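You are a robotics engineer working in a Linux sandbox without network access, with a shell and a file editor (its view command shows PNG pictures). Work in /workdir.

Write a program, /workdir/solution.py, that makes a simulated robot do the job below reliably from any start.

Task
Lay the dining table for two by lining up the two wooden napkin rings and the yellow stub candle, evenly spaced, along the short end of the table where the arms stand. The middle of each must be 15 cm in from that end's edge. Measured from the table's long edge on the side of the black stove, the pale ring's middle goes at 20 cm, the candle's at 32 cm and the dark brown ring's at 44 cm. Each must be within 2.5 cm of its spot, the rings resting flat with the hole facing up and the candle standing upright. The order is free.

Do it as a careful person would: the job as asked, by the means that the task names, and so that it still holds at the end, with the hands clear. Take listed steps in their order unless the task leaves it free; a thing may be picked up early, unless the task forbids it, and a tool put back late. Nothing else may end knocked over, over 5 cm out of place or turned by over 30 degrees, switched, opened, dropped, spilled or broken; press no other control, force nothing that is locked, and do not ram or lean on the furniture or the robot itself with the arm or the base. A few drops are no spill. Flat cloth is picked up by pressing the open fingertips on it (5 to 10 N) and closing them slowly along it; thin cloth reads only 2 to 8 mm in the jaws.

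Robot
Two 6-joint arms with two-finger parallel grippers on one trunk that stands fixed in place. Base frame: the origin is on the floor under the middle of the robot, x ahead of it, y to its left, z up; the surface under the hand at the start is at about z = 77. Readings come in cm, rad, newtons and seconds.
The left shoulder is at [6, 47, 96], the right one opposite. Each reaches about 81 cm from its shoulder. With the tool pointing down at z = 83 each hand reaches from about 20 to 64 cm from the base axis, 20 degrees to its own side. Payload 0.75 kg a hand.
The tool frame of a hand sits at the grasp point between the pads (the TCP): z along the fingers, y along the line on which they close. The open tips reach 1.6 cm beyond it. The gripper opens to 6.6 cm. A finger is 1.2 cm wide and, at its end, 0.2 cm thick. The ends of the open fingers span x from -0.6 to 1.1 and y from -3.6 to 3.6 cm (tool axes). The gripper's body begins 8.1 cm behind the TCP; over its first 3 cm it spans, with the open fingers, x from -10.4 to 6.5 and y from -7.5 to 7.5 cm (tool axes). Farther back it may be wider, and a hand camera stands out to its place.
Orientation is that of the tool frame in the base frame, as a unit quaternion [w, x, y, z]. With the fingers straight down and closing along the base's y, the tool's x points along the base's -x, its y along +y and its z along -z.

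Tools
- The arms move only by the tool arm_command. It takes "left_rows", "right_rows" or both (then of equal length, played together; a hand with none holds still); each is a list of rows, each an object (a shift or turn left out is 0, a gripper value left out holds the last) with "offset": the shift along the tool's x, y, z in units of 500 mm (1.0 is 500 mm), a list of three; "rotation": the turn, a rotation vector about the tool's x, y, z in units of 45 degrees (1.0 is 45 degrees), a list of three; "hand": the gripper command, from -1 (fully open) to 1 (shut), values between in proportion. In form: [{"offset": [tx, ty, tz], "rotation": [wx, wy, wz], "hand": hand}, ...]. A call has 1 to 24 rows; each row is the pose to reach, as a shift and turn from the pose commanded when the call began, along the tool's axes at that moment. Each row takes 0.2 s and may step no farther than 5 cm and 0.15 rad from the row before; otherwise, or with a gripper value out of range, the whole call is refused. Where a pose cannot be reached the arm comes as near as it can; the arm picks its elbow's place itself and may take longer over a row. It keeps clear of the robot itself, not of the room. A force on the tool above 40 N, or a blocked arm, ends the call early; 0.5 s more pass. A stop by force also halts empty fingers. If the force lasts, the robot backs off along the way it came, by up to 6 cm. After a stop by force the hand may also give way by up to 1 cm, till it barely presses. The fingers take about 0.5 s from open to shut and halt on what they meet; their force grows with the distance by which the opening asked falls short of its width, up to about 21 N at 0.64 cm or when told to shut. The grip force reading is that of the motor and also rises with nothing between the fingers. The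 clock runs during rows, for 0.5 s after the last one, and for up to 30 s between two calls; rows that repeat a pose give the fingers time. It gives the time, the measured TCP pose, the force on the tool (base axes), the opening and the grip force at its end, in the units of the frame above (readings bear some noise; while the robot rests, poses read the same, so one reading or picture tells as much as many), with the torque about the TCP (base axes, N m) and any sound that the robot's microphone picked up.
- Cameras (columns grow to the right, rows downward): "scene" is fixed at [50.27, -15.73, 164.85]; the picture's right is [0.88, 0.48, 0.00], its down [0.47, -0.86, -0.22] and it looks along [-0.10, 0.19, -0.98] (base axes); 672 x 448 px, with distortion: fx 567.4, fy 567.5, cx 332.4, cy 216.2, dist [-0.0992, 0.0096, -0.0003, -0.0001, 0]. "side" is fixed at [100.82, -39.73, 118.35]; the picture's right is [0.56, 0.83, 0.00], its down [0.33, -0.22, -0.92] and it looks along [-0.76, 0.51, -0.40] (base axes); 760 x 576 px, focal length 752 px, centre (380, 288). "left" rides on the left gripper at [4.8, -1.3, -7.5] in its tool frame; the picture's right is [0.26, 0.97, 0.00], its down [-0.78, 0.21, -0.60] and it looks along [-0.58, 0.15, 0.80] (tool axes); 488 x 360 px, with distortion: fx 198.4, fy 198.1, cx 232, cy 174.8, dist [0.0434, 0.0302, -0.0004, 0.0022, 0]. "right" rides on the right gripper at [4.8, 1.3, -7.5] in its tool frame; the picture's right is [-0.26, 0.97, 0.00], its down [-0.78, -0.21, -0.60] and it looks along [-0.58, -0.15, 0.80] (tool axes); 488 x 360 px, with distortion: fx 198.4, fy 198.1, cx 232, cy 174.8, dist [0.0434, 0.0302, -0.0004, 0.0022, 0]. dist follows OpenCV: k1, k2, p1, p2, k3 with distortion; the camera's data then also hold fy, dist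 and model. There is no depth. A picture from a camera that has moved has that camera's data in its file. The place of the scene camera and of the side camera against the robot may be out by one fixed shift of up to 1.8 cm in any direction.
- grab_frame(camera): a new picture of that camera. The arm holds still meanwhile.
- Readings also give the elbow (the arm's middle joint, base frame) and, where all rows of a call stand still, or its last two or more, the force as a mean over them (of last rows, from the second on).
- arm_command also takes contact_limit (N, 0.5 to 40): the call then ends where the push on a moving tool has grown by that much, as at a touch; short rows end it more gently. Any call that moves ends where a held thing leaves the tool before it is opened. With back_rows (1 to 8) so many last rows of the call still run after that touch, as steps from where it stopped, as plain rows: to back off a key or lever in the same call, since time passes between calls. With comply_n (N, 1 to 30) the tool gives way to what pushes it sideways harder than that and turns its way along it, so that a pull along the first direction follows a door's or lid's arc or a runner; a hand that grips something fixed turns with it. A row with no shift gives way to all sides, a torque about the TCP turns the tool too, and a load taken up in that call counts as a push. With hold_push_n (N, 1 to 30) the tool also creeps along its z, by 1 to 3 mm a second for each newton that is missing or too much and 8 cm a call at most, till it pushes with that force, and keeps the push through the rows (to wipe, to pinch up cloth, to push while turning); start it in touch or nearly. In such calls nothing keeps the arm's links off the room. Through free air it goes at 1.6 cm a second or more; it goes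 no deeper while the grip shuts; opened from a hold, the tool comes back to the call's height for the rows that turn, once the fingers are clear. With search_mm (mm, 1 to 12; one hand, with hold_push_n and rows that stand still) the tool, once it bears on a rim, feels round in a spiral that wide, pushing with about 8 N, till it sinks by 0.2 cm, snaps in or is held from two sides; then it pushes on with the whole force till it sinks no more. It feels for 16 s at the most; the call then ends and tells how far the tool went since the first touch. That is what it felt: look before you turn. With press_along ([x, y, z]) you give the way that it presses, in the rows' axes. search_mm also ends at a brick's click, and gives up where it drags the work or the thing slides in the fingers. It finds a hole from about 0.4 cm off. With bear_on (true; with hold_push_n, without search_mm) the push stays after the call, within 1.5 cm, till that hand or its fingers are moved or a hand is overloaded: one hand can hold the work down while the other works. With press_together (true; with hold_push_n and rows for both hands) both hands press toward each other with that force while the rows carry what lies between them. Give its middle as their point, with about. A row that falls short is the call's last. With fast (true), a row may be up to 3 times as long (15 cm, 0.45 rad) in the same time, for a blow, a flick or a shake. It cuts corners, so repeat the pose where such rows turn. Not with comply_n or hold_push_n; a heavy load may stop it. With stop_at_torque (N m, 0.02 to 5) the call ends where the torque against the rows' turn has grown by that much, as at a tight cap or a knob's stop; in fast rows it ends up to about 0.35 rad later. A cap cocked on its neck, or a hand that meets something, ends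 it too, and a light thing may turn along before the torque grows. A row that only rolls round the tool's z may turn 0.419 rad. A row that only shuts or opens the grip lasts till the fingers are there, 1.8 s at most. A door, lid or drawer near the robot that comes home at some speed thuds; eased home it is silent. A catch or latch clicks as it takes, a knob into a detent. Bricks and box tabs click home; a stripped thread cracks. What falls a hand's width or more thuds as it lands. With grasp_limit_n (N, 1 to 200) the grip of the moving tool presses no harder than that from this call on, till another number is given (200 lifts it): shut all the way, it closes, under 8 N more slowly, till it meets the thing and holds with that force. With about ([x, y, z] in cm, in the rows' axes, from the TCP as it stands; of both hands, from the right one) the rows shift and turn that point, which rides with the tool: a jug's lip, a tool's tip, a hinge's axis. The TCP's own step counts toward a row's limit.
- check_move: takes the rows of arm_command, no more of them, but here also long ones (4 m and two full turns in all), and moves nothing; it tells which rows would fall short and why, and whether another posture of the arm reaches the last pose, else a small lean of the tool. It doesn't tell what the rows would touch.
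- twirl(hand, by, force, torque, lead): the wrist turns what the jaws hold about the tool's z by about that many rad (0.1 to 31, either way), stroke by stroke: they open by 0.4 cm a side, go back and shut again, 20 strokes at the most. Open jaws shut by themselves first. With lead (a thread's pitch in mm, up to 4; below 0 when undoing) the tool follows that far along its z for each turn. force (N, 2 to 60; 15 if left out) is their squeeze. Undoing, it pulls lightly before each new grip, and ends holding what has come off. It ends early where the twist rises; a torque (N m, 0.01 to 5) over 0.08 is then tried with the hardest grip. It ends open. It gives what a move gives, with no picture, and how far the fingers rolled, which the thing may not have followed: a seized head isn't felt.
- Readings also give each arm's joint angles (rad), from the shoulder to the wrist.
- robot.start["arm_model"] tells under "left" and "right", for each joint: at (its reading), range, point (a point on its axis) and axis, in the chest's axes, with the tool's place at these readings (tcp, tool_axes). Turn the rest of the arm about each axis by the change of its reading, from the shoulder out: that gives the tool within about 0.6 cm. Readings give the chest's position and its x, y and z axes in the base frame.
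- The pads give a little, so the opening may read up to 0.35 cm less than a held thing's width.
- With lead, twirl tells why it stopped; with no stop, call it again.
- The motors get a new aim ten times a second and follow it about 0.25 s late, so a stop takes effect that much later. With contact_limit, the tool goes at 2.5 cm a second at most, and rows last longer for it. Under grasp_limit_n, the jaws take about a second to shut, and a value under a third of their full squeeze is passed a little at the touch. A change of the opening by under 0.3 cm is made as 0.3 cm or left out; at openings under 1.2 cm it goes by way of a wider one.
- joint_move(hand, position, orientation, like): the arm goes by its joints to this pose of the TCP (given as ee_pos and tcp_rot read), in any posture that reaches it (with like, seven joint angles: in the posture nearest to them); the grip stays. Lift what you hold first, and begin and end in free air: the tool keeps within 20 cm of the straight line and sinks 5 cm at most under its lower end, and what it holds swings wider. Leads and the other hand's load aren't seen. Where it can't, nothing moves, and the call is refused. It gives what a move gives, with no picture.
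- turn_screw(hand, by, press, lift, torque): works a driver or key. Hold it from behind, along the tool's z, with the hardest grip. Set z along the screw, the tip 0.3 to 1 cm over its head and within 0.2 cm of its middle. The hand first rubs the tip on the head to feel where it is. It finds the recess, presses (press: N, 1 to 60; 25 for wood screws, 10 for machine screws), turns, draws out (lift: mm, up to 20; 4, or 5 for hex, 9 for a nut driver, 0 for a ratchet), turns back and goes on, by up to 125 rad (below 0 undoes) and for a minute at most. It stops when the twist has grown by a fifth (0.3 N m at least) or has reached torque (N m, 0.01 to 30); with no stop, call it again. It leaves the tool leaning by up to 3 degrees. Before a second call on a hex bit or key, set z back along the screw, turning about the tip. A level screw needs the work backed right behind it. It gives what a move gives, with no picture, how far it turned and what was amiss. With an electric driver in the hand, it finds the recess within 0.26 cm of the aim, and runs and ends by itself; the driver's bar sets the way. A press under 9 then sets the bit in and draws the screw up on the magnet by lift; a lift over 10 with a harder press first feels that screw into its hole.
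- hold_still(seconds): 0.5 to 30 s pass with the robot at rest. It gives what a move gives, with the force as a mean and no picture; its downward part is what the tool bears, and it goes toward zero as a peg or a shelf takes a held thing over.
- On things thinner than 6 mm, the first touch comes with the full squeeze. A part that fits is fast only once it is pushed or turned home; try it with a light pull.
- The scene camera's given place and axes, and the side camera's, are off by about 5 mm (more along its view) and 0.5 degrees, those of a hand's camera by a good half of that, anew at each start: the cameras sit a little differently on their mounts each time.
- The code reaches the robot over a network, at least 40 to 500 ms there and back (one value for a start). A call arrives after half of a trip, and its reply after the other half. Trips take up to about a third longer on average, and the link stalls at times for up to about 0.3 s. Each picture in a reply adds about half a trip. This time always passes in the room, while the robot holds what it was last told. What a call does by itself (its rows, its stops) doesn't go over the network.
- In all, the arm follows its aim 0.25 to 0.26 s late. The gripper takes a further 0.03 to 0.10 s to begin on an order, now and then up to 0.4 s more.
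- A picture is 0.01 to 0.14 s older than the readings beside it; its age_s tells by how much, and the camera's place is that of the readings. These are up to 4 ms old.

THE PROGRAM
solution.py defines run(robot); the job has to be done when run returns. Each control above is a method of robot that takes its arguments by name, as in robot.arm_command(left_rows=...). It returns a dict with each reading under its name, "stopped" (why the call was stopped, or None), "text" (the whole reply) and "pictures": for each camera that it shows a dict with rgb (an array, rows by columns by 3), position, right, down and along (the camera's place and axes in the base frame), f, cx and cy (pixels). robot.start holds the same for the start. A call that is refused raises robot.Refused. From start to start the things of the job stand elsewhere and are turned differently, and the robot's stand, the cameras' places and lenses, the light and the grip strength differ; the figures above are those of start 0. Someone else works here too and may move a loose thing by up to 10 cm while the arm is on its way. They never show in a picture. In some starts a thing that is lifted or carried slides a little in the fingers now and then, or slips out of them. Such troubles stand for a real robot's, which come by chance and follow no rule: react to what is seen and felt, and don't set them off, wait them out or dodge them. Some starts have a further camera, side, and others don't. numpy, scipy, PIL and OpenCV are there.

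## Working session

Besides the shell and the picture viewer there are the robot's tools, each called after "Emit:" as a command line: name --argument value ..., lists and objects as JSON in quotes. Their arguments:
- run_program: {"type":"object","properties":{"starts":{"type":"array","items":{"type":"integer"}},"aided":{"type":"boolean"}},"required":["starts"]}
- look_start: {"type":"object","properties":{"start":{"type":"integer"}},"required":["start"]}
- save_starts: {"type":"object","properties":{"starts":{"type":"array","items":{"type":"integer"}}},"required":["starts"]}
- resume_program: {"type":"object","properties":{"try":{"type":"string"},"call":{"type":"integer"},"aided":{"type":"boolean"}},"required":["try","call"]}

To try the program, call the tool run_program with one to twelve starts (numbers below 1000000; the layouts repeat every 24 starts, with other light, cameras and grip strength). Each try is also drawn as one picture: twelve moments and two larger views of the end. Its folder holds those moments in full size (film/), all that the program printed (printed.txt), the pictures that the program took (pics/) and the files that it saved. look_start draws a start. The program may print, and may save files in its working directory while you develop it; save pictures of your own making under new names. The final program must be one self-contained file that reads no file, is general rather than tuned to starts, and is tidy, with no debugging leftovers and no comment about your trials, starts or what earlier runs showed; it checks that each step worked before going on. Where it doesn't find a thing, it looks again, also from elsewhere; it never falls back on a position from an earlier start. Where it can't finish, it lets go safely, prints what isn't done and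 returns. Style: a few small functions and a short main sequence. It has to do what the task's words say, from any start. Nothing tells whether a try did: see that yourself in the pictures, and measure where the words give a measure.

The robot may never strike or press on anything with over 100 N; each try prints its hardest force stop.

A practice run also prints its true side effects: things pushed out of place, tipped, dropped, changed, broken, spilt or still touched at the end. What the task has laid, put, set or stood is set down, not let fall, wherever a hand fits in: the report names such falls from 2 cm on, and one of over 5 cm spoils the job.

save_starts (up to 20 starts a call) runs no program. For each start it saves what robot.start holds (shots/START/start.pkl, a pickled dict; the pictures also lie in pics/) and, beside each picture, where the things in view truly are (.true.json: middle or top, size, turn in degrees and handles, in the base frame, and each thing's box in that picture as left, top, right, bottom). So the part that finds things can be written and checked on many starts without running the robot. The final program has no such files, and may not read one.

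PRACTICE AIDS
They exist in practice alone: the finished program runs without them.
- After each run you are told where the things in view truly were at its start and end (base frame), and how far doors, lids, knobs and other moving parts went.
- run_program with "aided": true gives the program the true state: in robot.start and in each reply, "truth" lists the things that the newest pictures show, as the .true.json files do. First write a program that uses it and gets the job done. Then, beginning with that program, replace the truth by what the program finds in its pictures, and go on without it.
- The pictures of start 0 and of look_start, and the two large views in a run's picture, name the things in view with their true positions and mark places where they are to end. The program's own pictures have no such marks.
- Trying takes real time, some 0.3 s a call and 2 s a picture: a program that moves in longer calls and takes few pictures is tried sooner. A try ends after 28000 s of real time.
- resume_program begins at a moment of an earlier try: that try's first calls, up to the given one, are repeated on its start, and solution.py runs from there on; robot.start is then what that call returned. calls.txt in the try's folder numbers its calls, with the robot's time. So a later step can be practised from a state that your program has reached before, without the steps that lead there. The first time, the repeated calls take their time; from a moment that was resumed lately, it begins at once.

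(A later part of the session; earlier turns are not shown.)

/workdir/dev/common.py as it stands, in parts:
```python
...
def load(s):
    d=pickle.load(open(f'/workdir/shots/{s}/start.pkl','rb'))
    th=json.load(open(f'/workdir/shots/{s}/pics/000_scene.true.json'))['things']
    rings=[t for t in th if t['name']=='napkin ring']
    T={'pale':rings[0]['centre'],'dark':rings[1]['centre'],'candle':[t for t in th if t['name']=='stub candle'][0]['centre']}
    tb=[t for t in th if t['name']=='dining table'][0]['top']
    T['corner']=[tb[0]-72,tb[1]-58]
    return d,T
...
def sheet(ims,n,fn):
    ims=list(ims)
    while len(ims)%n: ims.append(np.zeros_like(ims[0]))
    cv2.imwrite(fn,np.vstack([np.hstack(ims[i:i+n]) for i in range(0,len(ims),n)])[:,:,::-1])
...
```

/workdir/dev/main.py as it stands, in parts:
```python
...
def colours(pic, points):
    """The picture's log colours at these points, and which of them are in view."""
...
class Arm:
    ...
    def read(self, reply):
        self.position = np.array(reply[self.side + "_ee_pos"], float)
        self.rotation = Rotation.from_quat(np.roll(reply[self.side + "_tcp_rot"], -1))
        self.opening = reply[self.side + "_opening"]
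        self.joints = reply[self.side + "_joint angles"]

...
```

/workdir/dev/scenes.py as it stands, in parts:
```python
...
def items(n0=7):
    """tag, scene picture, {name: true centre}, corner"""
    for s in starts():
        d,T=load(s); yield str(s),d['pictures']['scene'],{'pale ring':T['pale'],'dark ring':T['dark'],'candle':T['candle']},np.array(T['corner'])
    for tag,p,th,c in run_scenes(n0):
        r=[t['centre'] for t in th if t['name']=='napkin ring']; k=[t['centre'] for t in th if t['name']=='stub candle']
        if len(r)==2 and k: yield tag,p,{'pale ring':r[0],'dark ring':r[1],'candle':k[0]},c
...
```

Emit:
run_program --starts '[1033,1034,1036,1038,1040,1042,1044,1045,1046,1048,1050,1051]'

```text
start 1033: the program ran to its end; ended at 261 s after 163 calls; force stops 0; side effects: none; picture: runs/015_start1033/film.png
truly, at the start (base frame, cm): napkin ring middle [55.1, -0.5, 78.4], turned 111.0 degrees; dining table top [100.0, 23.0, 77.0], turned 90.0 degrees; stub candle middle [44.2, 8.8, 79.7], turned -14.0 degrees; napkin ring middle [61.8, -9.5, 78.4], turned 30.0 degrees; gas cylinder middle [41.0, 38.0, 90.7], turned 0.0 degrees; soda maker middle [41.0, 43.5, 92.0], turned -180.0 degrees; gas button middle [41.0, 41.0, 107.7], slid to -0.0 (shut 0.0, open 0.4); soda flask middle [57.0, 41.0, 87.0], turned 90.0 degrees
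truly, at the end (base frame, cm): napkin ring middle [43.2, -13.8, 78.4], turned 158.0 degrees; dining table top [100.0, 23.0, 77.0], turned 90.0 degrees; stub candle middle [43.0, -3.0, 79.7], turned -21.0 degrees; napkin ring middle [43.4, 8.7, 78.4], turned 33.0 degrees; gas button middle [41.0, 41.0, 107.7], slid to -0.0 (shut 0.0, open 0.4); gas cylinder middle [41.0, 38.0, 90.7], turned 0.0 degrees; soda maker middle [41.0, 43.5, 92.0], turned -180.0 degrees
truly, parts that move: gas button slides from 0 (shut) to 4 (open) mm: -0 at the start, -0 to -0 on the way, -0 at the end; soda maker seal slides from 0 (shut) to 22 (open) mm: 0 at the start, 0 to 0 on the way, 0 at the end

start 1034: the program ran to its end; ended at 225 s after 122 calls; force stops 0; side effects: none; picture: runs/015_start1034/film.png
truly, at the start (base frame, cm): napkin ring middle [56.4, 0.1, 78.4], turned 107.0 degrees; dining table top [100.0, 18.0, 77.0], turned 90.0 degrees; stub candle middle [63.7, 16.9, 79.7], turned 61.0 degrees; napkin ring middle [59.3, -8.7, 78.4], turned -15.0 degrees; gas cylinder middle [41.1, 32.7, 90.7], turned 2.0 degrees; gas button middle [41.0, 35.7, 107.7], slid to -0.0 (shut 0.0, open 0.4); soda maker middle [41.0, 38.2, 92.0], turned -178.0 degrees; soda flask middle [57.0, 36.0, 87.0], turned 90.0 degrees
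truly, at the end (base frame, cm): napkin ring middle [43.3, -19.0, 78.4], turned -176.0 degrees; stub candle middle [43.3, -7.1, 79.7], turned 16.0 degrees; napkin ring middle [43.3, 5.0, 78.4], turned 1.0 degrees; gas button middle [41.0, 35.7, 107.7], slid to -0.0 (shut 0.0, open 0.4); soda maker middle [41.0, 38.2, 92.0], turned -178.0 degrees; gas cylinder middle [41.1, 32.7, 90.7], turned 2.0 degrees
truly, parts that move: gas button slides from 0 (shut) to 4 (open) mm: -0 at the start, -0 to -0 on the way, -0 at the end; soda maker seal slides from 0 (shut) to 22 (open) mm: 0 at the start, 0 to 0 on the way, 0 at the end; churn lid turns from 0 (shut) to 100 (open) degrees: -0 at the start, -0 to -0 on the way, -0 at the end

start 1036: the program ran to its end; ended at 108 s after 70 calls; force stops 0; side effects: none; picture: runs/015_start1036/film.png
truly, at the start (base frame, cm): napkin ring middle [49.5, 2.7, 78.4], turned 94.0 degrees; dining table top [100.0, 23.0, 77.0], turned 90.0 degrees; stub candle middle [45.4, 9.1, 79.7], turned -11.0 degrees; napkin ring middle [56.3, -5.1, 78.4], turned -15.0 degrees; gas button middle [41.0, 41.0, 107.7], slid to -0.0 (shut 0.0, open 0.4); gas cylinder middle [41.0, 38.0, 90.7], turned 0.0 degrees; soda maker middle [41.0, 43.5, 92.0], turned -180.0 degrees; soda flask middle [57.0, 41.0, 87.0], turned 90.0 degrees
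truly, at the end (base frame, cm): napkin ring middle [43.0, -14.1, 78.4], turned 110.0 degrees; dining table top [100.0, 23.0, 77.0], turned 90.0 degrees; stub candle middle [43.5, -2.6, 79.7], turned -20.0 degrees; napkin ring middle [43.1, 9.3, 78.4], turned 39.0 degrees; gas button middle [41.0, 41.0, 107.7], slid to -0.0 (shut 0.0, open 0.4); gas cylinder middle [41.0, 38.0, 90.7], turned 0.0 degrees; soda maker middle [41.0, 43.5, 92.0], turned -180.0 degrees; soda maker seal middle [41.0, 48.3, 102.1], slid to 0.0 (shut 0.0, open 2.2)
truly, parts that move: gas button slides from 0 (shut) to 4 (open) mm: -0 at the start, -0 to -0 on the way, -0 at the end; soda maker seal slides from 0 (shut) to 22 (open) mm: 0 at the start, 0 to 0 on the way, 0 at the end

start 1038: the program ran to its end; ended at 129 s after 71 calls; force stops 0; side effects: none; picture: runs/015_start1038/film.png
truly, at the start (base frame, cm): napkin ring middle [42.6, 10.1, 78.4], turned 176.0 degrees; dining table top [100.0, 23.0, 77.0], turned 90.0 degrees; stub candle middle [54.7, 18.6, 79.7], turned 161.0 degrees; napkin ring middle [50.4, 6.3, 78.4], turned -65.0 degrees; gas cylinder middle [41.0, 38.0, 90.7], turned 0.0 degrees; soda maker middle [41.0, 43.5, 92.0], turned -180.0 degrees; soda maker seal middle [41.0, 48.3, 102.1], slid to 0.0 (shut 0.0, open 2.2); soda flask middle [57.0, 41.0, 87.0], turned 90.0 degrees; cream jug middle [71.3, 47.0, 82.3], turned 110.0 degrees
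truly, at the end (base frame, cm): napkin ring middle [42.6, -14.3, 78.4], turned 120.0 degrees; stub candle middle [42.5, -2.8, 79.7], turned 108.0 degrees; napkin ring middle [42.8, 8.2, 78.4], turned -74.0 degrees; gas cylinder middle [41.0, 38.0, 90.7], turned 0.0 degrees; soda maker middle [41.0, 43.5, 92.0], turned -180.0 degrees; soda maker seal middle [41.0, 48.3, 102.1], slid to 0.0 (shut 0.0, open 2.2)
truly, parts that move: soda maker seal slides from 0 (shut) to 22 (open) mm: 0 at the start, 0 to 0 on the way, 0 at the end

start 1040: the program ran to its end; ended at 169 s after 102 calls; force stops 0; side effects: none; picture: runs/015_start1040/film.png
truly, at the start (base frame, cm): napkin ring middle [45.1, 4.7, 78.4], turned -55.0 degrees; dining table top [100.0, 18.0, 77.0], turned 90.0 degrees; stub candle middle [61.0, 16.4, 79.7], turned -52.0 degrees; napkin ring middle [58.4, 1.6, 78.4], turned -114.0 degrees; gas button middle [41.0, 36.0, 107.7], slid to -0.0 (shut 0.0, open 0.4); gas cylinder middle [41.0, 33.0, 90.7], turned 0.0 degrees; soda maker middle [41.0, 38.5, 92.0], turned -180.0 degrees; soda maker seal middle [41.0, 43.3, 102.1], slid to 0.0 (shut 0.0, open 2.2); soda flask middle [57.0, 36.0, 87.0], turned 90.0 degrees
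truly, at the end (base frame, cm): napkin ring middle [43.3, -19.2, 78.4], turned -52.0 degrees; dining table top [100.0, 18.0, 77.0], turned 90.0 degrees; stub candle middle [43.1, -7.9, 79.7], turned -94.0 degrees; napkin ring middle [42.8, 4.4, 78.4], turned -88.0 degrees; gas button middle [41.0, 36.0, 107.7], slid to -0.0 (shut 0.0, open 0.4); gas cylinder middle [41.0, 33.0, 90.7], turned 0.0 degrees; soda maker middle [41.0, 38.5, 92.0], turned -180.0 degrees; soda maker seal middle [41.0, 43.3, 102.1], slid to 0.0 (shut 0.0, open 2.2)
truly, parts that move: gas button slides from 0 (shut) to 4 (open) mm: -0 at the start, -0 to -0 on the way, -0 at the end; soda maker seal slides from 0 (shut) to 22 (open) mm: 0 at the start, 0 to 0 on the way, 0 at the end; churn lid turns from 0 (shut) to 100 (open) degrees: -0 at the start, -0 to -0 on the way, -0 at the end

start 1042: the program ran to its end; ended at 152 s after 91 calls; force stops 0; side effects: none; picture: runs/015_start1042/film.png
truly, at the start (base frame, cm): napkin ring middle [46.9, 6.0, 78.4], turned 122.0 degrees; dining table top [100.0, 23.0, 77.0], turned 90.0 degrees; stub candle middle [48.4, 21.9, 79.7], turned -101.0 degrees; napkin ring middle [56.7, -3.9, 78.4], turned -89.0 degrees; gas button middle [41.0, 41.0, 107.7], slid to -0.0 (shut 0.0, open 0.4); gas cylinder middle [41.0, 38.0, 90.7], turned 0.0 degrees; soda maker middle [41.0, 43.5, 92.0], turned -180.0 degrees; soda maker seal middle [41.0, 48.3, 102.1], slid to 0.0 (shut 0.0, open 2.2)
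truly, at the end (base frame, cm): napkin ring middle [43.2, -13.9, 78.4], turned 75.0 degrees; stub candle middle [43.2, -2.0, 79.7], turned -168.0 degrees; napkin ring middle [43.0, 9.4, 78.4], turned -75.0 degrees; gas button middle [41.0, 41.0, 107.7], slid to -0.0 (shut 0.0, open 0.4); gas cylinder middle [41.0, 38.0, 90.7], turned 0.0 degrees; soda maker middle [41.0, 43.5, 92.0], turned -180.0 degrees; soda maker seal middle [41.0, 48.3, 102.1], slid to 0.0 (shut 0.0, open 2.2)
truly, parts that move: gas button slides from 0 (shut) to 4 (open) mm: -0 at the start, -0 to -0 on the way, -0 at the end; soda maker seal slides from 0 (shut) to 22 (open) mm: 0 at the start, 0 to 0 on the way, 0 at the end

start 1044: the program ran to its end; ended at 162 s after 99 calls; force stops 0; side effects: none; picture: runs/015_start1044/film.png
truly, at the start (base frame, cm): napkin ring middle [41.1, -3.6, 78.4], turned -149.0 degrees; dining table top [100.0, 18.0, 77.0], turned 90.0 degrees; stub candle middle [46.8, 5.7, 79.7], turned 81.0 degrees; napkin ring middle [56.2, -7.4, 78.4], turned 149.0 degrees; gas button middle [41.0, 36.0, 107.7], slid to -0.0 (shut 0.0, open 0.4); gas cylinder middle [41.0, 33.0, 90.7], turned 0.0 degrees; soda maker middle [41.0, 38.5, 92.0], turned -180.0 degrees; soda maker seal middle [41.0, 43.3, 102.1], slid to 0.0 (shut 0.0, open 2.2); soda flask middle [57.0, 36.0, 87.0], turned 90.0 degrees
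truly, at the end (base frame, cm): napkin ring middle [43.2, -19.5, 78.4], turned -172.0 degrees; stub candle middle [42.6, -7.2, 79.7], turned 70.0 degrees; napkin ring middle [42.9, 4.4, 78.4], turned 164.0 degrees; gas button middle [41.0, 36.0, 107.7], slid to -0.0 (shut 0.0, open 0.4); soda maker middle [41.0, 38.5, 92.0], turned -180.0 degrees; gas cylinder middle [41.0, 33.0, 90.7], turned 0.0 degrees; soda maker seal middle [41.0, 43.3, 102.1], slid to 0.0 (shut 0.0, open 2.2)
truly, parts that move: gas button slides from 0 (shut) to 4 (open) mm: -0 at the start, -0 to -0 on the way, -0 at the end; soda maker seal slides from 0 (shut) to 22 (open) mm: 0 at the start, 0 to 0 on the way, 0 at the end

start 1045: the program ran to its end; ended at 129 s after 68 calls; force stops 0; side effects: none; picture: runs/015_start1045/film.png
truly, at the start (base frame, cm): napkin ring middle [43.6, 7.4, 78.4], turned 85.0 degrees; dining table top [100.0, 23.0, 77.0], turned 90.0 degrees; stub candle middle [59.5, 14.0, 79.7], turned 164.0 degrees; napkin ring middle [55.1, 3.7, 78.4], turned 136.0 degrees; gas cylinder middle [41.0, 38.0, 90.7], turned 0.0 degrees; gas button middle [41.0, 41.0, 107.7], slid to -0.0 (shut 0.0, open 0.4); soda maker middle [41.0, 43.5, 92.0], turned -180.0 degrees; soda maker seal middle [41.0, 48.3, 102.1], slid to 0.0 (shut 0.0, open 2.2); soda flask middle [57.0, 41.0, 87.0], turned 90.0 degrees
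truly, at the end (base frame, cm): napkin ring middle [43.2, -14.6, 78.4], turned 41.0 degrees; stub candle middle [42.8, -2.6, 79.7], turned 113.0 degrees; napkin ring middle [43.0, 9.2, 78.4], turned 146.0 degrees; gas button middle [41.0, 41.0, 107.7], slid to -0.0 (shut 0.0, open 0.4); gas cylinder middle [41.0, 38.0, 90.7], turned 0.0 degrees; soda maker middle [41.0, 43.5, 92.0], turned -180.0 degrees; soda maker seal middle [41.0, 48.3, 102.1], slid to 0.0 (shut 0.0, open 2.2)
truly, parts that move: gas button slides from 0 (shut) to 4 (open) mm: -0 at the start, -0 to -0 on the way, -0 at the end; soda maker seal slides from 0 (shut) to 22 (open) mm: 0 at the start, 0 to 0 on the way, 0 at the end

start 1046: the program ran to its end; ended at 115 s after 70 calls; force stops 0; side effects: none; picture: runs/015_start1046/film.png
truly, at the start (base frame, cm): napkin ring middle [46.2, 6.7, 78.4], turned -50.0 degrees; dining table top [100.0, 23.0, 77.0], turned 90.0 degrees; stub candle middle [55.1, 10.8, 79.7], turned -179.0 degrees; napkin ring middle [53.9, -3.6, 78.4], turned 134.0 degrees; gas button middle [41.0, 41.0, 107.7], slid to -0.0 (shut 0.0, open 0.4); gas cylinder middle [41.0, 38.0, 90.7], turned 0.0 degrees; soda maker middle [41.0, 43.5, 92.0], turned -180.0 degrees; soda maker seal middle [41.0, 48.3, 102.1], slid to 0.0 (shut 0.0, open 2.2); soda flask middle [57.0, 41.0, 87.0], turned 90.0 degrees
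truly, at the end (base frame, cm): napkin ring middle [42.5, -15.2, 78.4], turned 2.0 degrees; stub candle middle [43.4, -3.4, 79.7], turned 162.0 degrees; napkin ring middle [42.8, 9.7, 78.4], turned 145.0 degrees; gas button middle [41.0, 41.0, 107.7], slid to -0.0 (shut 0.0, open 0.4); gas cylinder middle [41.0, 38.0, 90.7], turned 0.0 degrees; soda maker middle [41.0, 43.5, 92.0], turned -180.0 degrees; soda maker seal middle [41.0, 48.3, 102.1], slid to 0.0 (shut 0.0, open 2.2)
truly, parts that move: gas button slides from 0 (shut) to 4 (open) mm: -0 at the start, -0 to -0 on the way, -0 at the end; soda maker seal slides from 0 (shut) to 22 (open) mm: 0 at the start, 0 to 0 on the way, 0 at the end

start 1048: the program ran to its end; ended at 130 s after 69 calls; force stops 0; side effects: none; picture: runs/015_start1048/film.png
truly, at the start (base frame, cm): napkin ring middle [44.8, -1.5, 78.4], turned -24.0 degrees; dining table top [100.0, 18.0, 77.0], turned 90.0 degrees; stub candle middle [43.2, 7.3, 79.7], turned 68.0 degrees; napkin ring middle [55.2, -13.0, 78.4], turned 68.0 degrees; gas cylinder middle [41.0, 33.0, 90.7], turned 0.0 degrees; soda maker middle [41.0, 38.5, 92.0], turned -180.0 degrees; soda maker seal middle [41.0, 43.3, 102.1], slid to 0.0 (shut 0.0, open 2.2); soda flask middle [57.0, 36.0, 87.0], turned 90.0 degrees
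truly, at the end (base frame, cm): napkin ring middle [42.9, -18.7, 78.4], turned -55.0 degrees; dining table top [100.0, 18.0, 77.0], turned 90.0 degrees; stub candle middle [43.1, -6.8, 79.7], turned 50.0 degrees; napkin ring middle [42.7, 5.1, 78.4], turned 86.0 degrees; soda maker middle [41.0, 38.5, 92.0], turned -180.0 degrees; gas cylinder middle [41.0, 33.0, 90.7], turned 0.0 degrees; soda maker seal middle [41.0, 43.3, 102.1], slid to 0.0 (shut 0.0, open 2.2)
truly, parts that move: soda maker seal slides from 0 (shut) to 22 (open) mm: 0 at the start, 0 to 0 on the way, 0 at the end

start 1050: the program ran to its end; ended at 106 s after 70 calls; force stops 0; side effects: none; picture: runs/015_start1050/film.png
truly, at the start (base frame, cm): napkin ring middle [45.3, -8.6, 78.4], turned -173.0 degrees; dining table top [100.0, 18.0, 77.0], turned 90.0 degrees; stub candle middle [54.6, -1.2, 79.7], turned -130.0 degrees; napkin ring middle [61.1, -13.8, 78.4], turned 5.0 degrees; gas cylinder middle [41.0, 33.0, 90.7], turned 0.0 degrees; gas button middle [41.0, 36.0, 107.7], slid to -0.0 (shut 0.0, open 0.4); soda maker middle [41.0, 38.5, 92.0], turned -180.0 degrees; soda maker seal middle [41.0, 43.3, 102.1], slid to 0.0 (shut 0.0, open 2.2); soda flask middle [57.0, 36.0, 87.0], turned 90.0 degrees
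truly, at the end (base frame, cm): napkin ring middle [43.3, -19.3, 78.4], turned -178.0 degrees; dining table top [100.0, 18.0, 77.0], turned 90.0 degrees; stub candle middle [43.2, -7.5, 79.7], turned -108.0 degrees; napkin ring middle [43.1, 4.3, 78.4], turned 27.0 degrees; gas button middle [41.0, 36.0, 107.7], slid to -0.0 (shut 0.0, open 0.4); soda maker middle [41.0, 38.5, 92.0], turned -180.0 degrees; gas cylinder middle [41.0, 33.0, 90.7], turned 0.0 degrees; soda maker seal middle [41.0, 43.3, 102.1], slid to 0.0 (shut 0.0, open 2.2)
truly, parts that move: gas button slides from 0 (shut) to 4 (open) mm: -0 at the start, -0 to -0 on the way, -0 at the end; soda maker seal slides from 0 (shut) to 22 (open) mm: 0 at the start, 0 to 0 on the way, 0 at the end

start 1051: the program ran to its end; ended at 123 s after 79 calls; force stops 0; side effects: none; picture: runs/015_start1051/film.png
truly, at the start (base frame, cm): napkin ring middle [51.7, 4.1, 78.4], turned -32.0 degrees; dining table top [100.0, 23.0, 77.0], turned 90.0 degrees; stub candle middle [61.7, 12.0, 79.7], turned 84.0 degrees; napkin ring middle [57.5, -8.4, 78.4], turned -43.0 degrees; gas button middle [41.0, 41.0, 107.7], slid to -0.0 (shut 0.0, open 0.4); gas cylinder middle [41.0, 38.0, 90.7], turned 0.0 degrees; soda maker middle [41.0, 43.5, 92.0], turned -180.0 degrees
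truly, at the end (base frame, cm): napkin ring middle [43.0, -14.6, 78.4], turned -17.0 degrees; dining table top [100.0, 23.0, 77.0], turned 90.0 degrees; stub candle middle [42.9, -3.0, 79.7], turned 23.0 degrees; napkin ring middle [43.0, 8.5, 78.4], turned -34.0 degrees; gas button middle [41.0, 41.0, 107.7], slid to -0.0 (shut 0.0, open 0.4); gas cylinder middle [41.0, 38.0, 90.7], turned 0.0 degrees; soda maker middle [41.0, 43.5, 92.0], turned -180.0 degrees
truly, parts that move: gas button slides from 0 (shut) to 4 (open) mm: -0 at the start, -0 to -0 on the way, -0 at the end; soda maker seal slides from 0 (shut) to 22 (open) mm: 0 at the start, 0 to 0 on the way, 0 at the end
```

```bash
cd /workdir/dev; python3 ev.py 15 15; echo; grep -v "calibrated" ../runs/015_start1033/dbg.txt | cut -c1-150 | sed -n 6,62p
```

```text
015_start1033 | Lc c0 t25 h1.8 d0.1 | Rp c2 t35 h1.9 nc d-0.4 | Rd c1 t35 !!dark ring is not in fingers | Rd c2 t40 nc h1.7 d0.1 | Lc c0 t20 h1.6 nc d0.0 | Rp c0 t10 h1.8 d0.2 | Ld c0 t10 h2.1 d0.0 | Rp c0 t10 h1.9 d-0.0 => [0.84, 0.91, 0.51]
015_start1034 | Rd c1 t30 h2.0 d0.1 | Rp c2 t40 h1.6 nc d0.4 | Rp c0 t10 h2.3 d-0.1 | Lc c18 t55 nc nc NOREF !!candle is no longer where it was seen | Lc c18 t55 nc nc NOREF nc NOREF h1.3 nc d-0.0 | Rc c0 t10 h1.7 nc d0.0 => [0.61, 0.6, 0.59]
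015_start1036 | Rp c3 t30 h1.6 nc d0.2 | Lc c0 t20 h1.6 d0.3 | Ld c10 t45 h1.5 nc d0.6 => [0.29, 0.3, 0.49]
015_start1038 | Rp c2 t35 h1.7 d-0.0 | Ld c0 t15 h1.7 nc d0.1 | Lc c1 t35 h1.7 d-0.1 => [0.55, 0.61, 0.24]
015_start1040 | Rp c1 t30 NOREF !!pale ring is no longer where it was seen | Rp c0 t15 h1.8 nc d0.1 | Rp c0 t10 h1.8 d0.0 | Lc c5 t55 nc h1.7 nc d-0.0 | Ld c2 t45 h1.5 nc d0.6 => [0.54, 0.11, 0.72]
015_start1042 | Rp c1 t30 h1.8 nc d-0.5 | Rd c1 t35 h1.8 d-0.2 | Lc c1 t25 h1.7 nc d1.5 | Rc c0 t10 h1.6 nc d-0.0 => [0.75, 0.17, 0.7]
015_start1044 | Rp c0 t10 NOREF !!pale ring is no longer where it was seen | Rp c0 t15 h1.8 nc d-0.0 | Rp c0 t10 h1.9 d0.1 | Lc c1 t30 h2.0 d-0.0 | Rd c3 t25 h1.7 nc d0.2 => [0.55, 0.51, 0.6]
015_start1045 | Rp c1 t30 h1.7 nc d0.1 | Ld c1 t30 h1.7 nc d0.3 | Lc c1 t30 h1.4 d-0.1 => [0.34, 0.3, 0.22]
015_start1046 | Rp c2 t35 h1.7 nc d0.3 | Rd c1 t30 h1.8 nc d1.0 | Lc c0 t20 h1.8 d1.5 => [0.48, 1.04, 0.84]
015_start1048 | Rp c0 t15 h1.7 nc d0.1 | Rc c1 t30 h1.7 d0.3 | Rd c3 t25 h1.8 d0.3 => [0.67, 0.56, 0.65]
015_start1050 | Rp c0 t10 h1.9 nc d-0.1 | Rd c1 t25 h1.9 nc d0.1 | Rc c1 t30 h1.7 d0.1 => [0.57, 0.18, 0.35]
015_start1051 | Rp c3 t40 NOREF !!pale ring is no longer where it was seen | Rp c0 t15 h1.7 nc d0.0 | Rd c1 t35 h1.9 d0.0 | Lc c1 t35 h2.4 d2.0 => [0.33, 0.34, 0.11]

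things {'pale ring': [55.1, -1.5], 'dark ring': [61.8, -10.6], 'candle': [44.2, 7.9]} {'pale ring': 18.79, 'dark ring': 26.94, 'candle': 11.52}
plan 0.4 left candle [-46.  25.] [-62.  25.] [40. -1.]
   [25.0] left aim [40.6 11.9 96.5] err [-0.44  0.15  0.17] rot [-0.   0.5 -0.3] F [-10.2, 10.1, -1.1] op 6.6 j [ 0.1   0.83 -0.04] None
   [27.3] left aim [40.8 12.7 89.4] err [ 0.1  -0.26  0.79] rot [-0.4 -0.2  0. ] F [1.5, -3.5, 7.1] op 6.6 j [ 0.12  0.6  -0.06] None
   refound [44.23  7.88] [-0.03 -0.05]
   [29.3] left aim [42.4 11.2 84.9] err [-0.13  0.24  0.35] rot [ 0.2  0.2 -0.2] F [-8.7, 10.1, 3.2] op 6.6 j [ 0.1   0.52 -0.05] None
   refound [44.23  7.88] [-0.1  -0.13]
   [31.6] left aim [43.9  9.8 80.4] err [-0.2   0.2   0.31] rot [-0.1  0.1 -0.1] F [-10.6, 9.5, 5.5] op 6.6 j [ 0.13  0.43 -0.07] None
   [32.5] left aim [44.1  9.6 80.1] err [-0.17  0.19  0.29] rot [-0.2  0.1 -0.1] F [-10.8, 8.6, 4.6] op 6.6 j [ 0.13  0.43 -0.07] None
   [34.7] left aim [44.1  9.6 80.1] err [-0.09  0.02  0.3 ] rot [-0.4  0.1  0. ] F [-11.8, 9.1, 3.3] op 3.91 j [ 0.13  0.43 -0.08] None
   [36.5] left aim [43.9  9.8 84.3] err [-0.42  0.41 -1.72] rot [1.2 1.7 0.1] F [-0.4, 1.9, -11.1] op 3.91 j [ 0.1   0.53 -0.04] None
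   [42.1] left aim [36.7 -4.9 82. ] err [0.07 0.25 0.23] rot [-0.1 -0.1  0.4] F [-10.1, 19.1, 1.3] op 3.91 j [0.06 0.63 0.01] None
   [43.6] left aim [35.5 -7.4 82. ] err [0.16 0.27 0.22] rot [ 0.2 -0.1  0.3] F [-10.4, 18.8, 1.2] op 3.91 j [0.05 0.68 0.01] None
   lift 1.82 1.72
   [45.3] left aim [36.  -7.4 80.8] err [-0.25  0.21  0.24] rot [ 0.6  0.1 -0.1] F [-11.9, 16.4, 3.4] op 3.91 j [ 0.09  0.67 -0.03] None
   [46.4] left aim [36.  -7.4 79.9] err [-0.11 -0.02  0.6 ] rot [ 0.1 -0.1 -0.1] F [-11.3, 17.1, 6.0] op 3.91 j [ 0.09  0.65 -0.04] None
   down 0.1
   [47.3] left aim [35.9 -7.4 80.5] err [ 0.01 -0.02  0.01] rot [0. 0. 0.] F [-6.6, 8.7, 1.4] op 3.91 j [ 0.09  0.65 -0.04] None
   [48.7] left aim [35.9 -7.4 80.5] err [-0.03  0.05 -0.02] rot [ 0.4  0.2 -0. ] F [-9.3, 16.4, 0.0] op 6.6 j [ 0.09  0.66 -0.04] None
   [51.2] left aim [33.9 -3.5 96. ] err [ 0.08 -0.31 -1.63] rot [ 1.3  0.5 -0.2] F [9.3, -18.8, -0.9] op 6.6 j [ 0.07  0.91 -0.01] None
   [54.1] left aim [  9.3  21.8 105.8] err [ 0.12 -0.57 -0.23] rot [-0.  -0.5  0.3] F [3.0, -12.2, 3.4] op 6.6 j [ 0.04  1.5  -0.01] None
things {'pale ring': [55.1, -1.5], 'dark ring': [61.8, -10.6], 'candle': [35.8, -9.5]} {'pale ring': 18.79, 'dark ring': 26.95, 'candle': 9.1}
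plan 1.8 right pale ring [43. 35.] [91. 35.] [ 50. -10.]
   [59.4] right aim [51.  -4.2 94.9] err [-0.36 -0.06  0.03] rot [-0.5  0.5  0.3] F [-15.2, -14.8, -2.1] op 6.6 j [-0.08  0.71  0.03] None
   [61.5] right aim [50.1 -3.9 87.9] err [0.29 0.12 0.9 ] rot [ 0.7 -0.1  0. ] F [3.4, 4.2, 6.2] op 6.6 j [-0.1   0.53  0.07] None
   refound [55.08 -1.51] [-0.08 -0.07]
   [63.4] right aim [52.  -1.9 83.8] err [-0.2  -0.19  0.11] rot [-0.1  0.4 -0.4] F [-14.4, -15.3, 3.8] op 6.6 j [-0.09  0.51  0.06] None
   refound [55.08 -1.51] [-0.12 -0.07]
   [65.7] right aim [54.2  0.1 79.7] err [-0.2   0.02  0.16] rot [-0.1  0.1  0. ] F [-20.9, -20.4, 2.8] op 6.6 j [-0.06  0.56  0.03] None
   [67.8] right aim [54.2  0.1 79.7] err [-0.17  0.05  0.14] rot [0.1 0.3 0.2] F [-6.8, -7.6, 3.8] op 4.72 j [-0.05  0.56  0.02] None
   [69.4] right aim [54.2  0.1 83.6] err [-0.61 -0.47 -2.9 ] rot [-1.6  2.1  0.2] F [-3.1, -2.7, -7.8] op 4.72 j [-0.04  0.63  0.01] None
   [74.9] right aim [ 44.6 -12.   82.8] err [-0.12  0.17 -1.21] rot [-0.7  1.2 -0.1] F [14.6, 11.5, -7.2] op 4.72 j [ 0.79  0.63 -1.5 ] None
   [76.8] right aim [ 42.  -13.9  82.7] err [-0.15  0.16 -1.02] rot [-0.3  1.3 -0.1] F [15.2, 10.0, -8.4] op 4.72 j [ 0.83  0.7  -1.7 ] None
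   lift 1.9 2.9
   [78.7] right aim [ 42.1 -14.   80.1] err [0.21 0.38 0.8 ] rot [ 0.6 -0.5  0.2] F [2.1, 2.4, 5.0] op 4.72 j [ 0.88  0.66 -1.77] None
   [79.8] right aim [ 42.1 -14.   79.2] err [0.21 0.34 0.87] rot [ 0.6 -0.5  0.2] F [3.3, 1.8, 5.6] op 4.72 j [ 0.91  0.65 -1.8 ] None
   [80.7] right aim [ 42.1 -14.   78.5] err [0.15 0.33 0.79] rot [ 0.5 -0.3 -0.1] F [-1.8, -2.6, 7.2] op 4.72 j [ 0.92  0.64 -1.82] None
   down -0.4
   [81.8] right aim [ 42.3 -13.7  79.3] err [-0.04  0.02  0.02] rot [ 0.1  0.3 -0.2] F [-3.2, -1.6, 0.7] op 4.72 j [ 0.92  0.64 -1.81] None
   [83.1] right aim [ 42.3 -13.7  79.3] err [-0.03  0.06  0.05] rot [ 0.3  0.3 -0.1] F [-3.0, -1.7, 1.7] op 6.6 j [ 0.93  0.64 -1.82] None
   [85.7] right aim [ 42.1 -19.7  93.7] err [-0.05  0.2  -0.88] rot [0.2 1.2 0.1] F [11.7, 6.1, -4.5] op 6.6 j [ 0.68  0.96 -1.57] None
   [88.6] right aim [  8.4 -17.9 105.5] err [ 0.25 -0.29  0.07] rot [ 0.3 -0.5  0.1] F [-1.2, -11.7, -9.4] op 6.6 j [-0.04  1.55  0.  ] None
things {'pale ring': [42.9, -14.4], 'dark ring': [61.8, -10.6], 'candle': [35.8, -9.5]} {'pale ring': 1.14, 'dark ring': 26.95, 'candle': 9.13}
plan 0.8 right dark ring [33. 35.] [56. 35.] [52. -1.]
   [94.2] right aim [ 56.2 -12.   94.9] err [-0.49  0.03  0.04] rot [-0.   0.5  0.3] F [-16.7, -10.9, -2.0] op 6.6 j [-0.04  0.7   0.01] None
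   [96.3] right aim [ 56.2 -12.2  87.7] err [0.16 0.17 0.91] rot [ 0.6 -0.3 -0. ] F [5.0, 2.5, 6.2] op 6.6 j [-0.1   0.5   0.08] None
   refound [ 61.78 -10.64] [-0.06  0.1 ]
   [98.2] right aim [ 58.5 -10.5  83.8] err [-0.32  0.01  0.19] rot [0.2 0.4 0. ] F [-18.9, -12.8, 2.4] op 6.6 j [-0.07  0.49  0.04] None
   refound [ 61.78 -10.64] [-0.04  0.13]
   [100.5] right aim [60.2 -9.1 80. ] err [-0.28 -0.18  0.08] rot [-0.1  0.8 -0.1] F [-18.1, -14.4, 5.3] op 6.6 j [-0.16  0.46  0.13] None
   [102.4] right aim [60.2 -9.1 80. ] err [-0.16 -0.04  0.02] rot [ 0.1  0.5 -0.1] F [-10.5, -9.1, 4.9] op 0.0 j [-0.16  0.46  0.13] None
the dark ring is not in the fingers
   [105.1] right aim [ 55.4 -12.2  95.2] err [ 0.26  0.   -1.65] rot [-0.3  1.3 -0.3] F [17.6, 12.9, -1.8] op 0.0 j [-0.12  0.64  0.09] None
   [109.1] right aim [  7.7 -18.2 105.8] err [ 0.26 -0.14 -0.74] rot [-0.8 -0.8 -0.3] F [0.4, -2.5, -9.5] op 6.59 j [-0.08  1.56  0.09] None
things {'pale ring': [42.9, -14.4], 'dark ring': [66.0, -10.0], 'candle': [35.8, -9.5]} {'pale ring': 1.14, 'dark ring': 29.69, 'candle': 9.12}
plan 1.7 right dark ring [32. 40.] [56. 40.] [48.  4.]
   [114.7] right aim [ 59.  -12.   94.6] err [-0.54 -0.07  0.14] rot [-0.2  0.7  0.3] F [-16.5, -12.0, -1.1] op 6.59 j [-0.13  0.56  0.08] None
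```

```bash
cd /workdir/dev; cat > t27.py <<'E'
import pickle,sys,numpy as np,cv2
from common import sheet
log=pickle.load(open('../runs/'+sys.argv[1]+'/log.pkl','rb')); t0,t1=float(sys.argv[2]),float(sys.argv[3])
ims=[]
for i,(n,k,o) in enumerate(log):
    if n=='grab_frame' and k['camera']!='scene' and t0<=o['time_s']<=t1:
        im=o['pictures'][k['camera']]['rgb'].copy(); cv2.putText(im,f"{i} t{o['time_s']}",(4,16),0,0.5,(0,255,255),1); ims.append(im)
sheet(ims,3,'m1.png')
E
python3 t27.py 015_start1033 63 103; grep -h -A1 "refound" ../runs/01[2-5]*/dbg.txt | head -0; python3 - <<'E'
import glob,re,collections
C=collections.defaultdict(list)
for f in sorted(glob.glob('/workdir/runs/01[1-5]*/dbg.txt')):
    L=open(f).read().splitlines(); name=None
    for l in L:
        if l.startswith('plan'): name='candle' if 'candle' in l else l.split()[3]; got=False
        m=re.search(r' op ([\d.]+)',l)
        if m and name and not got and float(m.group(1))<6: got=True; C[name].append(float(m.group(1)))
for k,v in C.items(): print(k,sorted(collections.Counter(round(x,1) for x in v).items()))
E
```

```text
pale [(4.3, 25), (4.4, 2), (4.6, 1), (4.7, 11), (4.8, 6)]
candle [(3.7, 2), (3.9, 16), (4.0, 17), (4.1, 10)]
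dark [(0.0, 1), (4.2, 1), (4.3, 18), (4.4, 2), (4.5, 1), (4.7, 11), (4.8, 6)]Traceback (most recent call last):
  File "/workdir/dev/t27.py", line 6, in <module>
    if n=='grab_frame' and k['camera']!='scene' and t0<=o['time_s']<=t1:
                                                        ~^^^^^^^^^^
KeyError: 'time_s'
```

View /workdir/dev/m1.png

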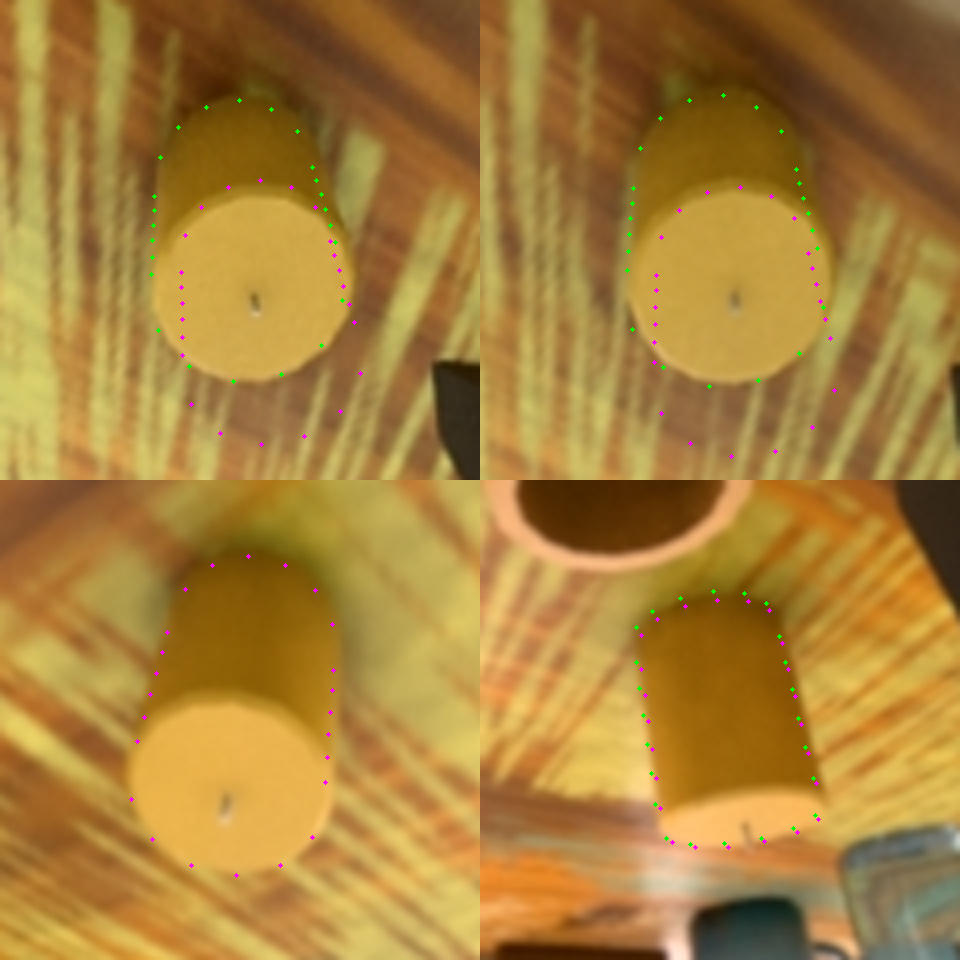

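```bash
cd /workdir/dev; cat > t27.py <<'E'
import pickle,sys,numpy as np,cv2
from common import sheet
log=pickle.load(open('../runs/'+sys.argv[1]+'/log.pkl','rb')); t0,t1=float(sys.argv[2]),float(sys.argv[3])
ims=[];t=0
for i,(n,k,o) in enumerate(log):
    t=o.get('time_s',t)
    if n=='grab_frame' and k['camera']!='scene' and t0<=t<=t1:
        im=o['pictures'][k['camera']]['rgb'].copy(); cv2.putText(im,f"{i} t{t}",(4,16),0,0.5,(0,255,255),1); ims.append(im)
sheet(ims,3,'m1.png')
E
python3 t27.py 015_start1033 63 103
```

```text
(no output)
```

View /workdir/dev/m1.png

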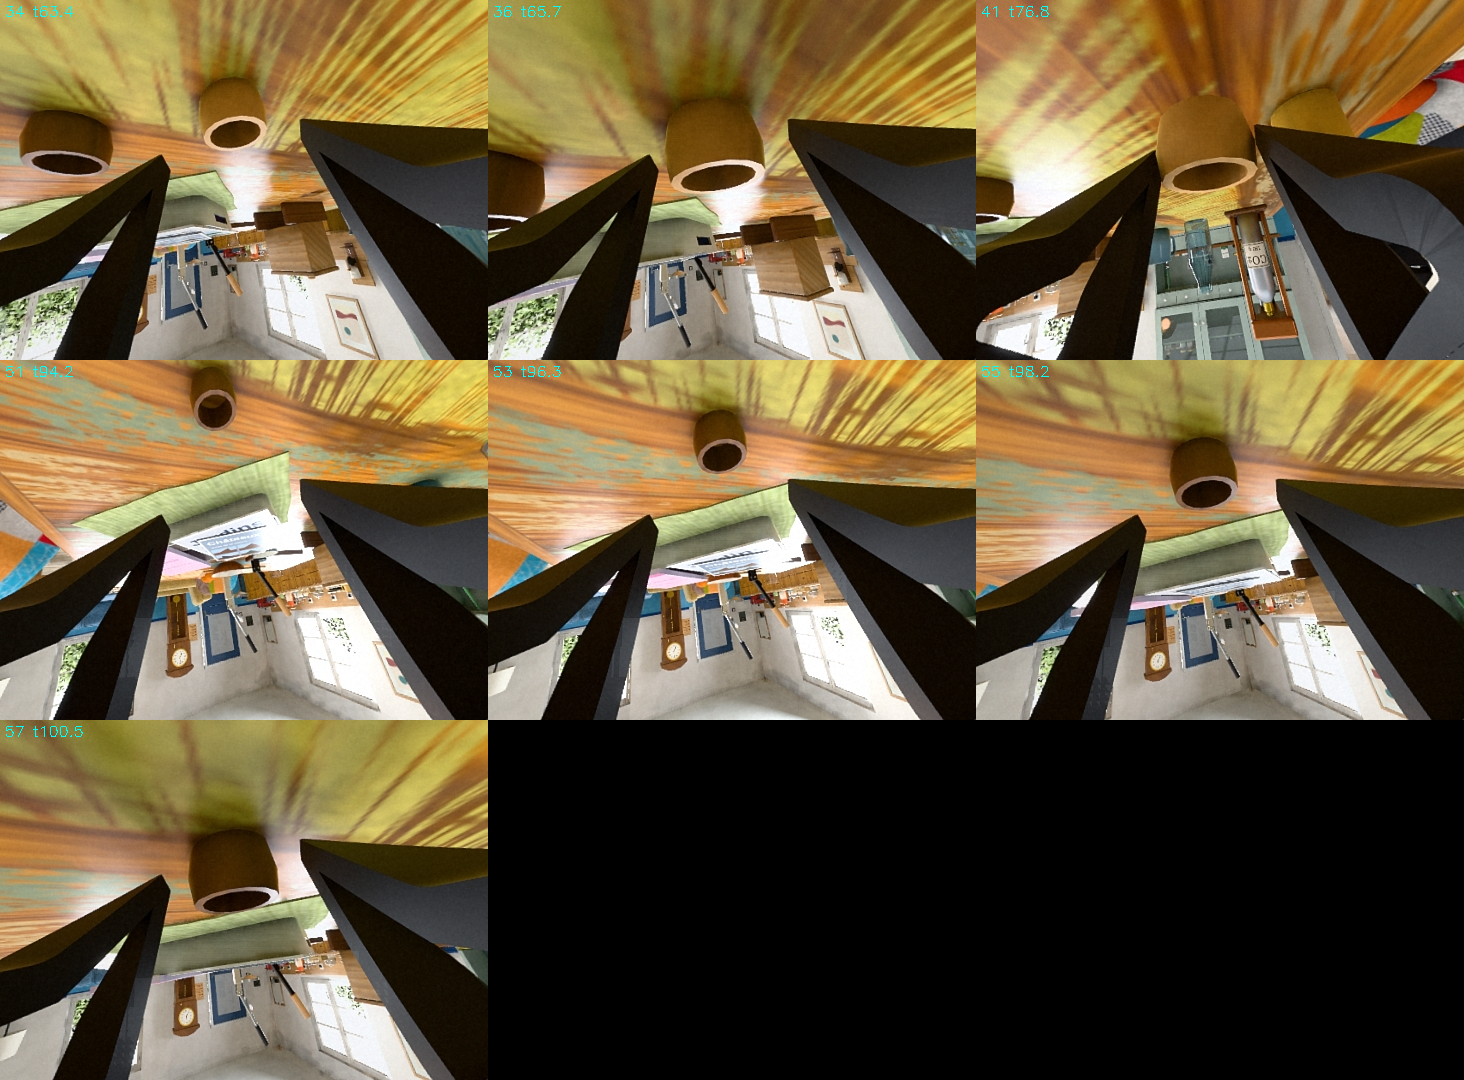

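```bash
cd /workdir/dev; cat > t28.py <<'E'
"""ring centre in the tool frame, from the pre-grip picture (nominal mount), against the opening"""
import pickle,sys,glob,os,numpy as np,cv2
from scipy.spatial.transform import Rotation as R
from scipy.optimize import minimize
import main as A
rows=[]
for r in sorted(glob.glob('../runs/01[245]*')):
    log=pickle.load(open(r+'/log.pkl','rb')); L=open(r+'/dbg.txt').read().splitlines()
    plans=[l for l in L if l.startswith('plan')]
    last=None; nplan=-1; scenes=0
    for i,(n,k,o) in enumerate(log):
        if n=='grab_frame' and k['camera']=='scene': scenes+=1
        if n=='arm_command': prev,last=last,o
        if n=='grab_frame' and k['camera']!='scene' and i+1<len(log) and log[i+1][0]=='arm_command':
            side=k['camera']; rw=log[i+1][1].get(side+'_rows')
            if rw and len(rw)==2 and rw[0]['hand']==1 and last[side+'_opening']>6 and 'ring' in plans[scenes-2]:
                p=o['pictures'][side]; pos=np.array(last[side+'_ee_pos']); rot=R.from_quat(np.roll(last[side+'_tcp_rot'],-1))
                ax=rot.as_matrix(); tilt=np.degrees(np.arccos(-ax[2,2]))
                # search the rim (bright annulus r=1.85 vs hole 1.4) in 3D round the nominal place
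                g=np.stack(np.meshgrid(*[np.arange(-1.5,1.51,0.1)]*3,indexing='ij'),-1).reshape(-1,3)
                c=pos+0.6*ax[:,2]+g; a=np.arange(24)*np.pi/12; circ=np.c_[np.cos(a),np.sin(a),0*a]
                col=lambda rad:A.colours(p,c[:,None]+[0,0,1.4]+rad*circ)[0]
                rim=col(1.85); s=np.minimum((rim-col(1.55))[...,0:3].mean(-1),0.5).mean(-1)+np.minimum(abs(rim-col(2.2)).mean(-1),0.3).mean(-1)-rim[...,1].std(-1)
                b=c[s.argmax()]; t=(b-pos)@ax
                rows.append((os.path.basename(r),side[0],round(tilt),*t.round(2),round(float(s.max()),2),log[i+1][2][side+'_opening']))
pickle.dump(rows,open('grips.pkl','wb'))
for x in sorted(rows,key=lambda x:x[5]): print(*x)
E
time python3 t28.py
```

```text
012_start21 r 42 1.07 0.0 -0.37 0.21 4.29
015_start1040 l 46 0.89 -0.27 -0.19 0.32 4.29
014_start1016 l 41 0.94 -0.05 -0.09 0.37 4.25
012_start10 r 31 0.38 -0.16 0.24 0.37 4.7
012_start1 r 36 0.46 0.01 0.27 0.56 4.75
014_start1016 r 10 0.09 -0.03 0.28 0.64 4.74
012_start21 r 22 0.49 0.11 0.29 0.64 4.32
012_start10 r 36 0.36 -0.27 0.31 0.21 4.72
012_start20 r 14 0.52 0.03 0.36 0.61 4.3
012_start1 r 35 0.29 0.02 0.39 0.35 4.75
015_start1042 r 36 0.18 -0.32 0.43 0.21 4.7
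015_start1042 r 30 0.53 -0.19 0.5 0.4 4.7
014_start1023 r 30 0.74 0.22 0.51 0.61 4.36
014_start1010 r 29 0.29 -0.05 0.55 0.51 4.7
012_start12 r 10 0.18 0.24 0.56 0.68 4.29
012_start18 r 19 0.02 0.14 0.59 0.67 4.33
015_start1038 r 36 0.35 -0.01 0.6 0.5 4.73
014_start1016 r 49 -0.34 1.89 0.61 0.16 4.66
015_start1046 r 33 0.46 -0.05 0.66 0.57 4.29
014_start1015 r 26 0.32 0.18 0.67 0.64 4.32
014_start1023 r 30 0.68 -0.09 0.67 0.52 4.36
014_start1010 r 34 0.06 -0.0 0.68 0.59 4.75
014_start1030 r 10 -0.12 -0.01 0.72 0.7 4.32
015_start1033 r 35 0.52 -0.05 0.72 0.54 4.72
012_start14 r 35 0.17 0.07 0.73 0.54 4.35
012_start20 r 36 0.34 -0.08 0.73 0.38 4.67
015_start1044 r 10 0.41 0.17 0.73 0.68 4.29
014_start1030 r 29 0.16 -0.07 0.74 0.56 4.75
015_start1033 r 11 0.25 0.07 0.75 0.64 4.75
012_start6 r 35 0.12 -0.01 0.76 0.48 4.29
014_start1011 r 32 0.3 -0.26 0.76 0.43 4.7
014_start1019 r 15 0.19 -0.01 0.76 0.61 4.32
015_start1051 r 15 0.18 -0.04 0.76 0.67 4.76
012_start16 r 22 -0.2 -0.17 0.77 0.56 4.29
012_start19 r 34 0.46 -0.02 0.77 0.31 4.32
014_start1013 r 10 0.07 0.23 0.77 0.67 4.74
014_start1025 r 8 -0.11 -0.19 0.81 0.64 4.3
015_start1044 r 15 -0.07 0.41 0.81 0.68 4.29
015_start1050 r 10 -0.04 -0.07 0.81 0.68 4.37
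012_start16 r 16 -0.02 0.05 0.82 0.64 4.35
012_start19 r 24 0.25 0.02 0.82 0.64 4.34
014_start1017 r 37 0.35 -0.14 0.84 0.37 4.75
015_start1033 r 11 0.13 0.23 0.87 0.65 4.73
015_start1038 l 16 0.15 -0.06 0.87 0.68 4.29
012_start18 r 24 -0.17 0.07 0.89 0.58 4.33
014_start1011 r 34 0.11 0.06 0.89 0.62 4.28
015_start1033 l 11 -0.02 0.09 0.9 0.66 4.33
014_start1008 r 18 -0.04 0.0 0.93 0.61 4.61
015_start1048 r 17 0.26 -0.16 0.93 0.64 4.34
015_start1050 r 26 0.01 0.02 0.93 0.58 4.3
015_start1044 r 25 -0.01 -0.12 0.94 0.47 4.7
012_start13 r 32 0.73 0.08 0.97 0.63 4.3
014_start1019 r 36 0.52 0.06 0.97 0.47 4.75
015_start1040 r 15 0.16 0.1 0.97 0.63 4.71
014_start1013 r 34 0.15 0.07 0.98 0.5 4.74
012_start6 l 17 0.11 -0.13 0.99 0.66 4.32
014_start1017 r 16 0.08 0.15 0.99 0.7 4.75
012_start14 r 34 -0.08 -0.13 1.01 0.41 4.29
012_start4 r 30 0.08 -0.05 1.01 0.51 4.32
012_start13 l 10 -0.14 -0.12 1.02 0.68 4.75
015_start1048 r 27 0.27 -0.12 1.02 0.53 4.32
014_start1025 r 13 -0.35 -0.1 1.08 0.62 4.72
015_start1040 r 11 0.15 -0.06 1.08 0.64 4.29
015_start1051 r 35 -0.19 -0.23 1.11 0.44 4.3
014_start1025 r 28 -0.3 -0.31 1.18 0.55 4.75
012_start4 r 29 -0.02 0.05 1.19 0.62 4.35
014_start1031 r 23 -0.13 -0.21 1.19 0.63 4.28
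015_start1046 r 30 -0.06 -0.06 1.21 0.48 4.29
012_start12 r 26 -0.12 -0.16 1.22 0.63 4.72
014_start1031 r 36 -0.03 -0.2 1.22 0.36 4.65
015_start1034 r 9 -0.16 -0.17 1.23 0.67 4.28
015_start1045 l 30 0.11 0.22 1.23 0.59 4.48
015_start1036 r 30 -0.11 0.03 1.24 0.66 4.33
015_start1033 r 37 -0.22 0.08 1.38 0.29 0.0
014_start1008 r 32 -0.02 -0.05 1.43 0.44 4.3
015_start1034 r 31 -0.1 -0.15 1.47 0.51 4.72
015_start1036 l 44 -0.18 0.32 1.49 0.33 4.4
015_start1034 r 39 -0.24 -0.17 1.56 0.55 4.72
015_start1045 r 30 -0.49 -0.18 1.69 0.68 4.3
014_start1015 r 37 -0.63 -0.3 1.71 0.66 4.28
015_start1033 r 43 -0.0 -0.82 2.41 0.15 4.3
real	0m10.881s
user	0m10.095s
sys	0m1.354s
```

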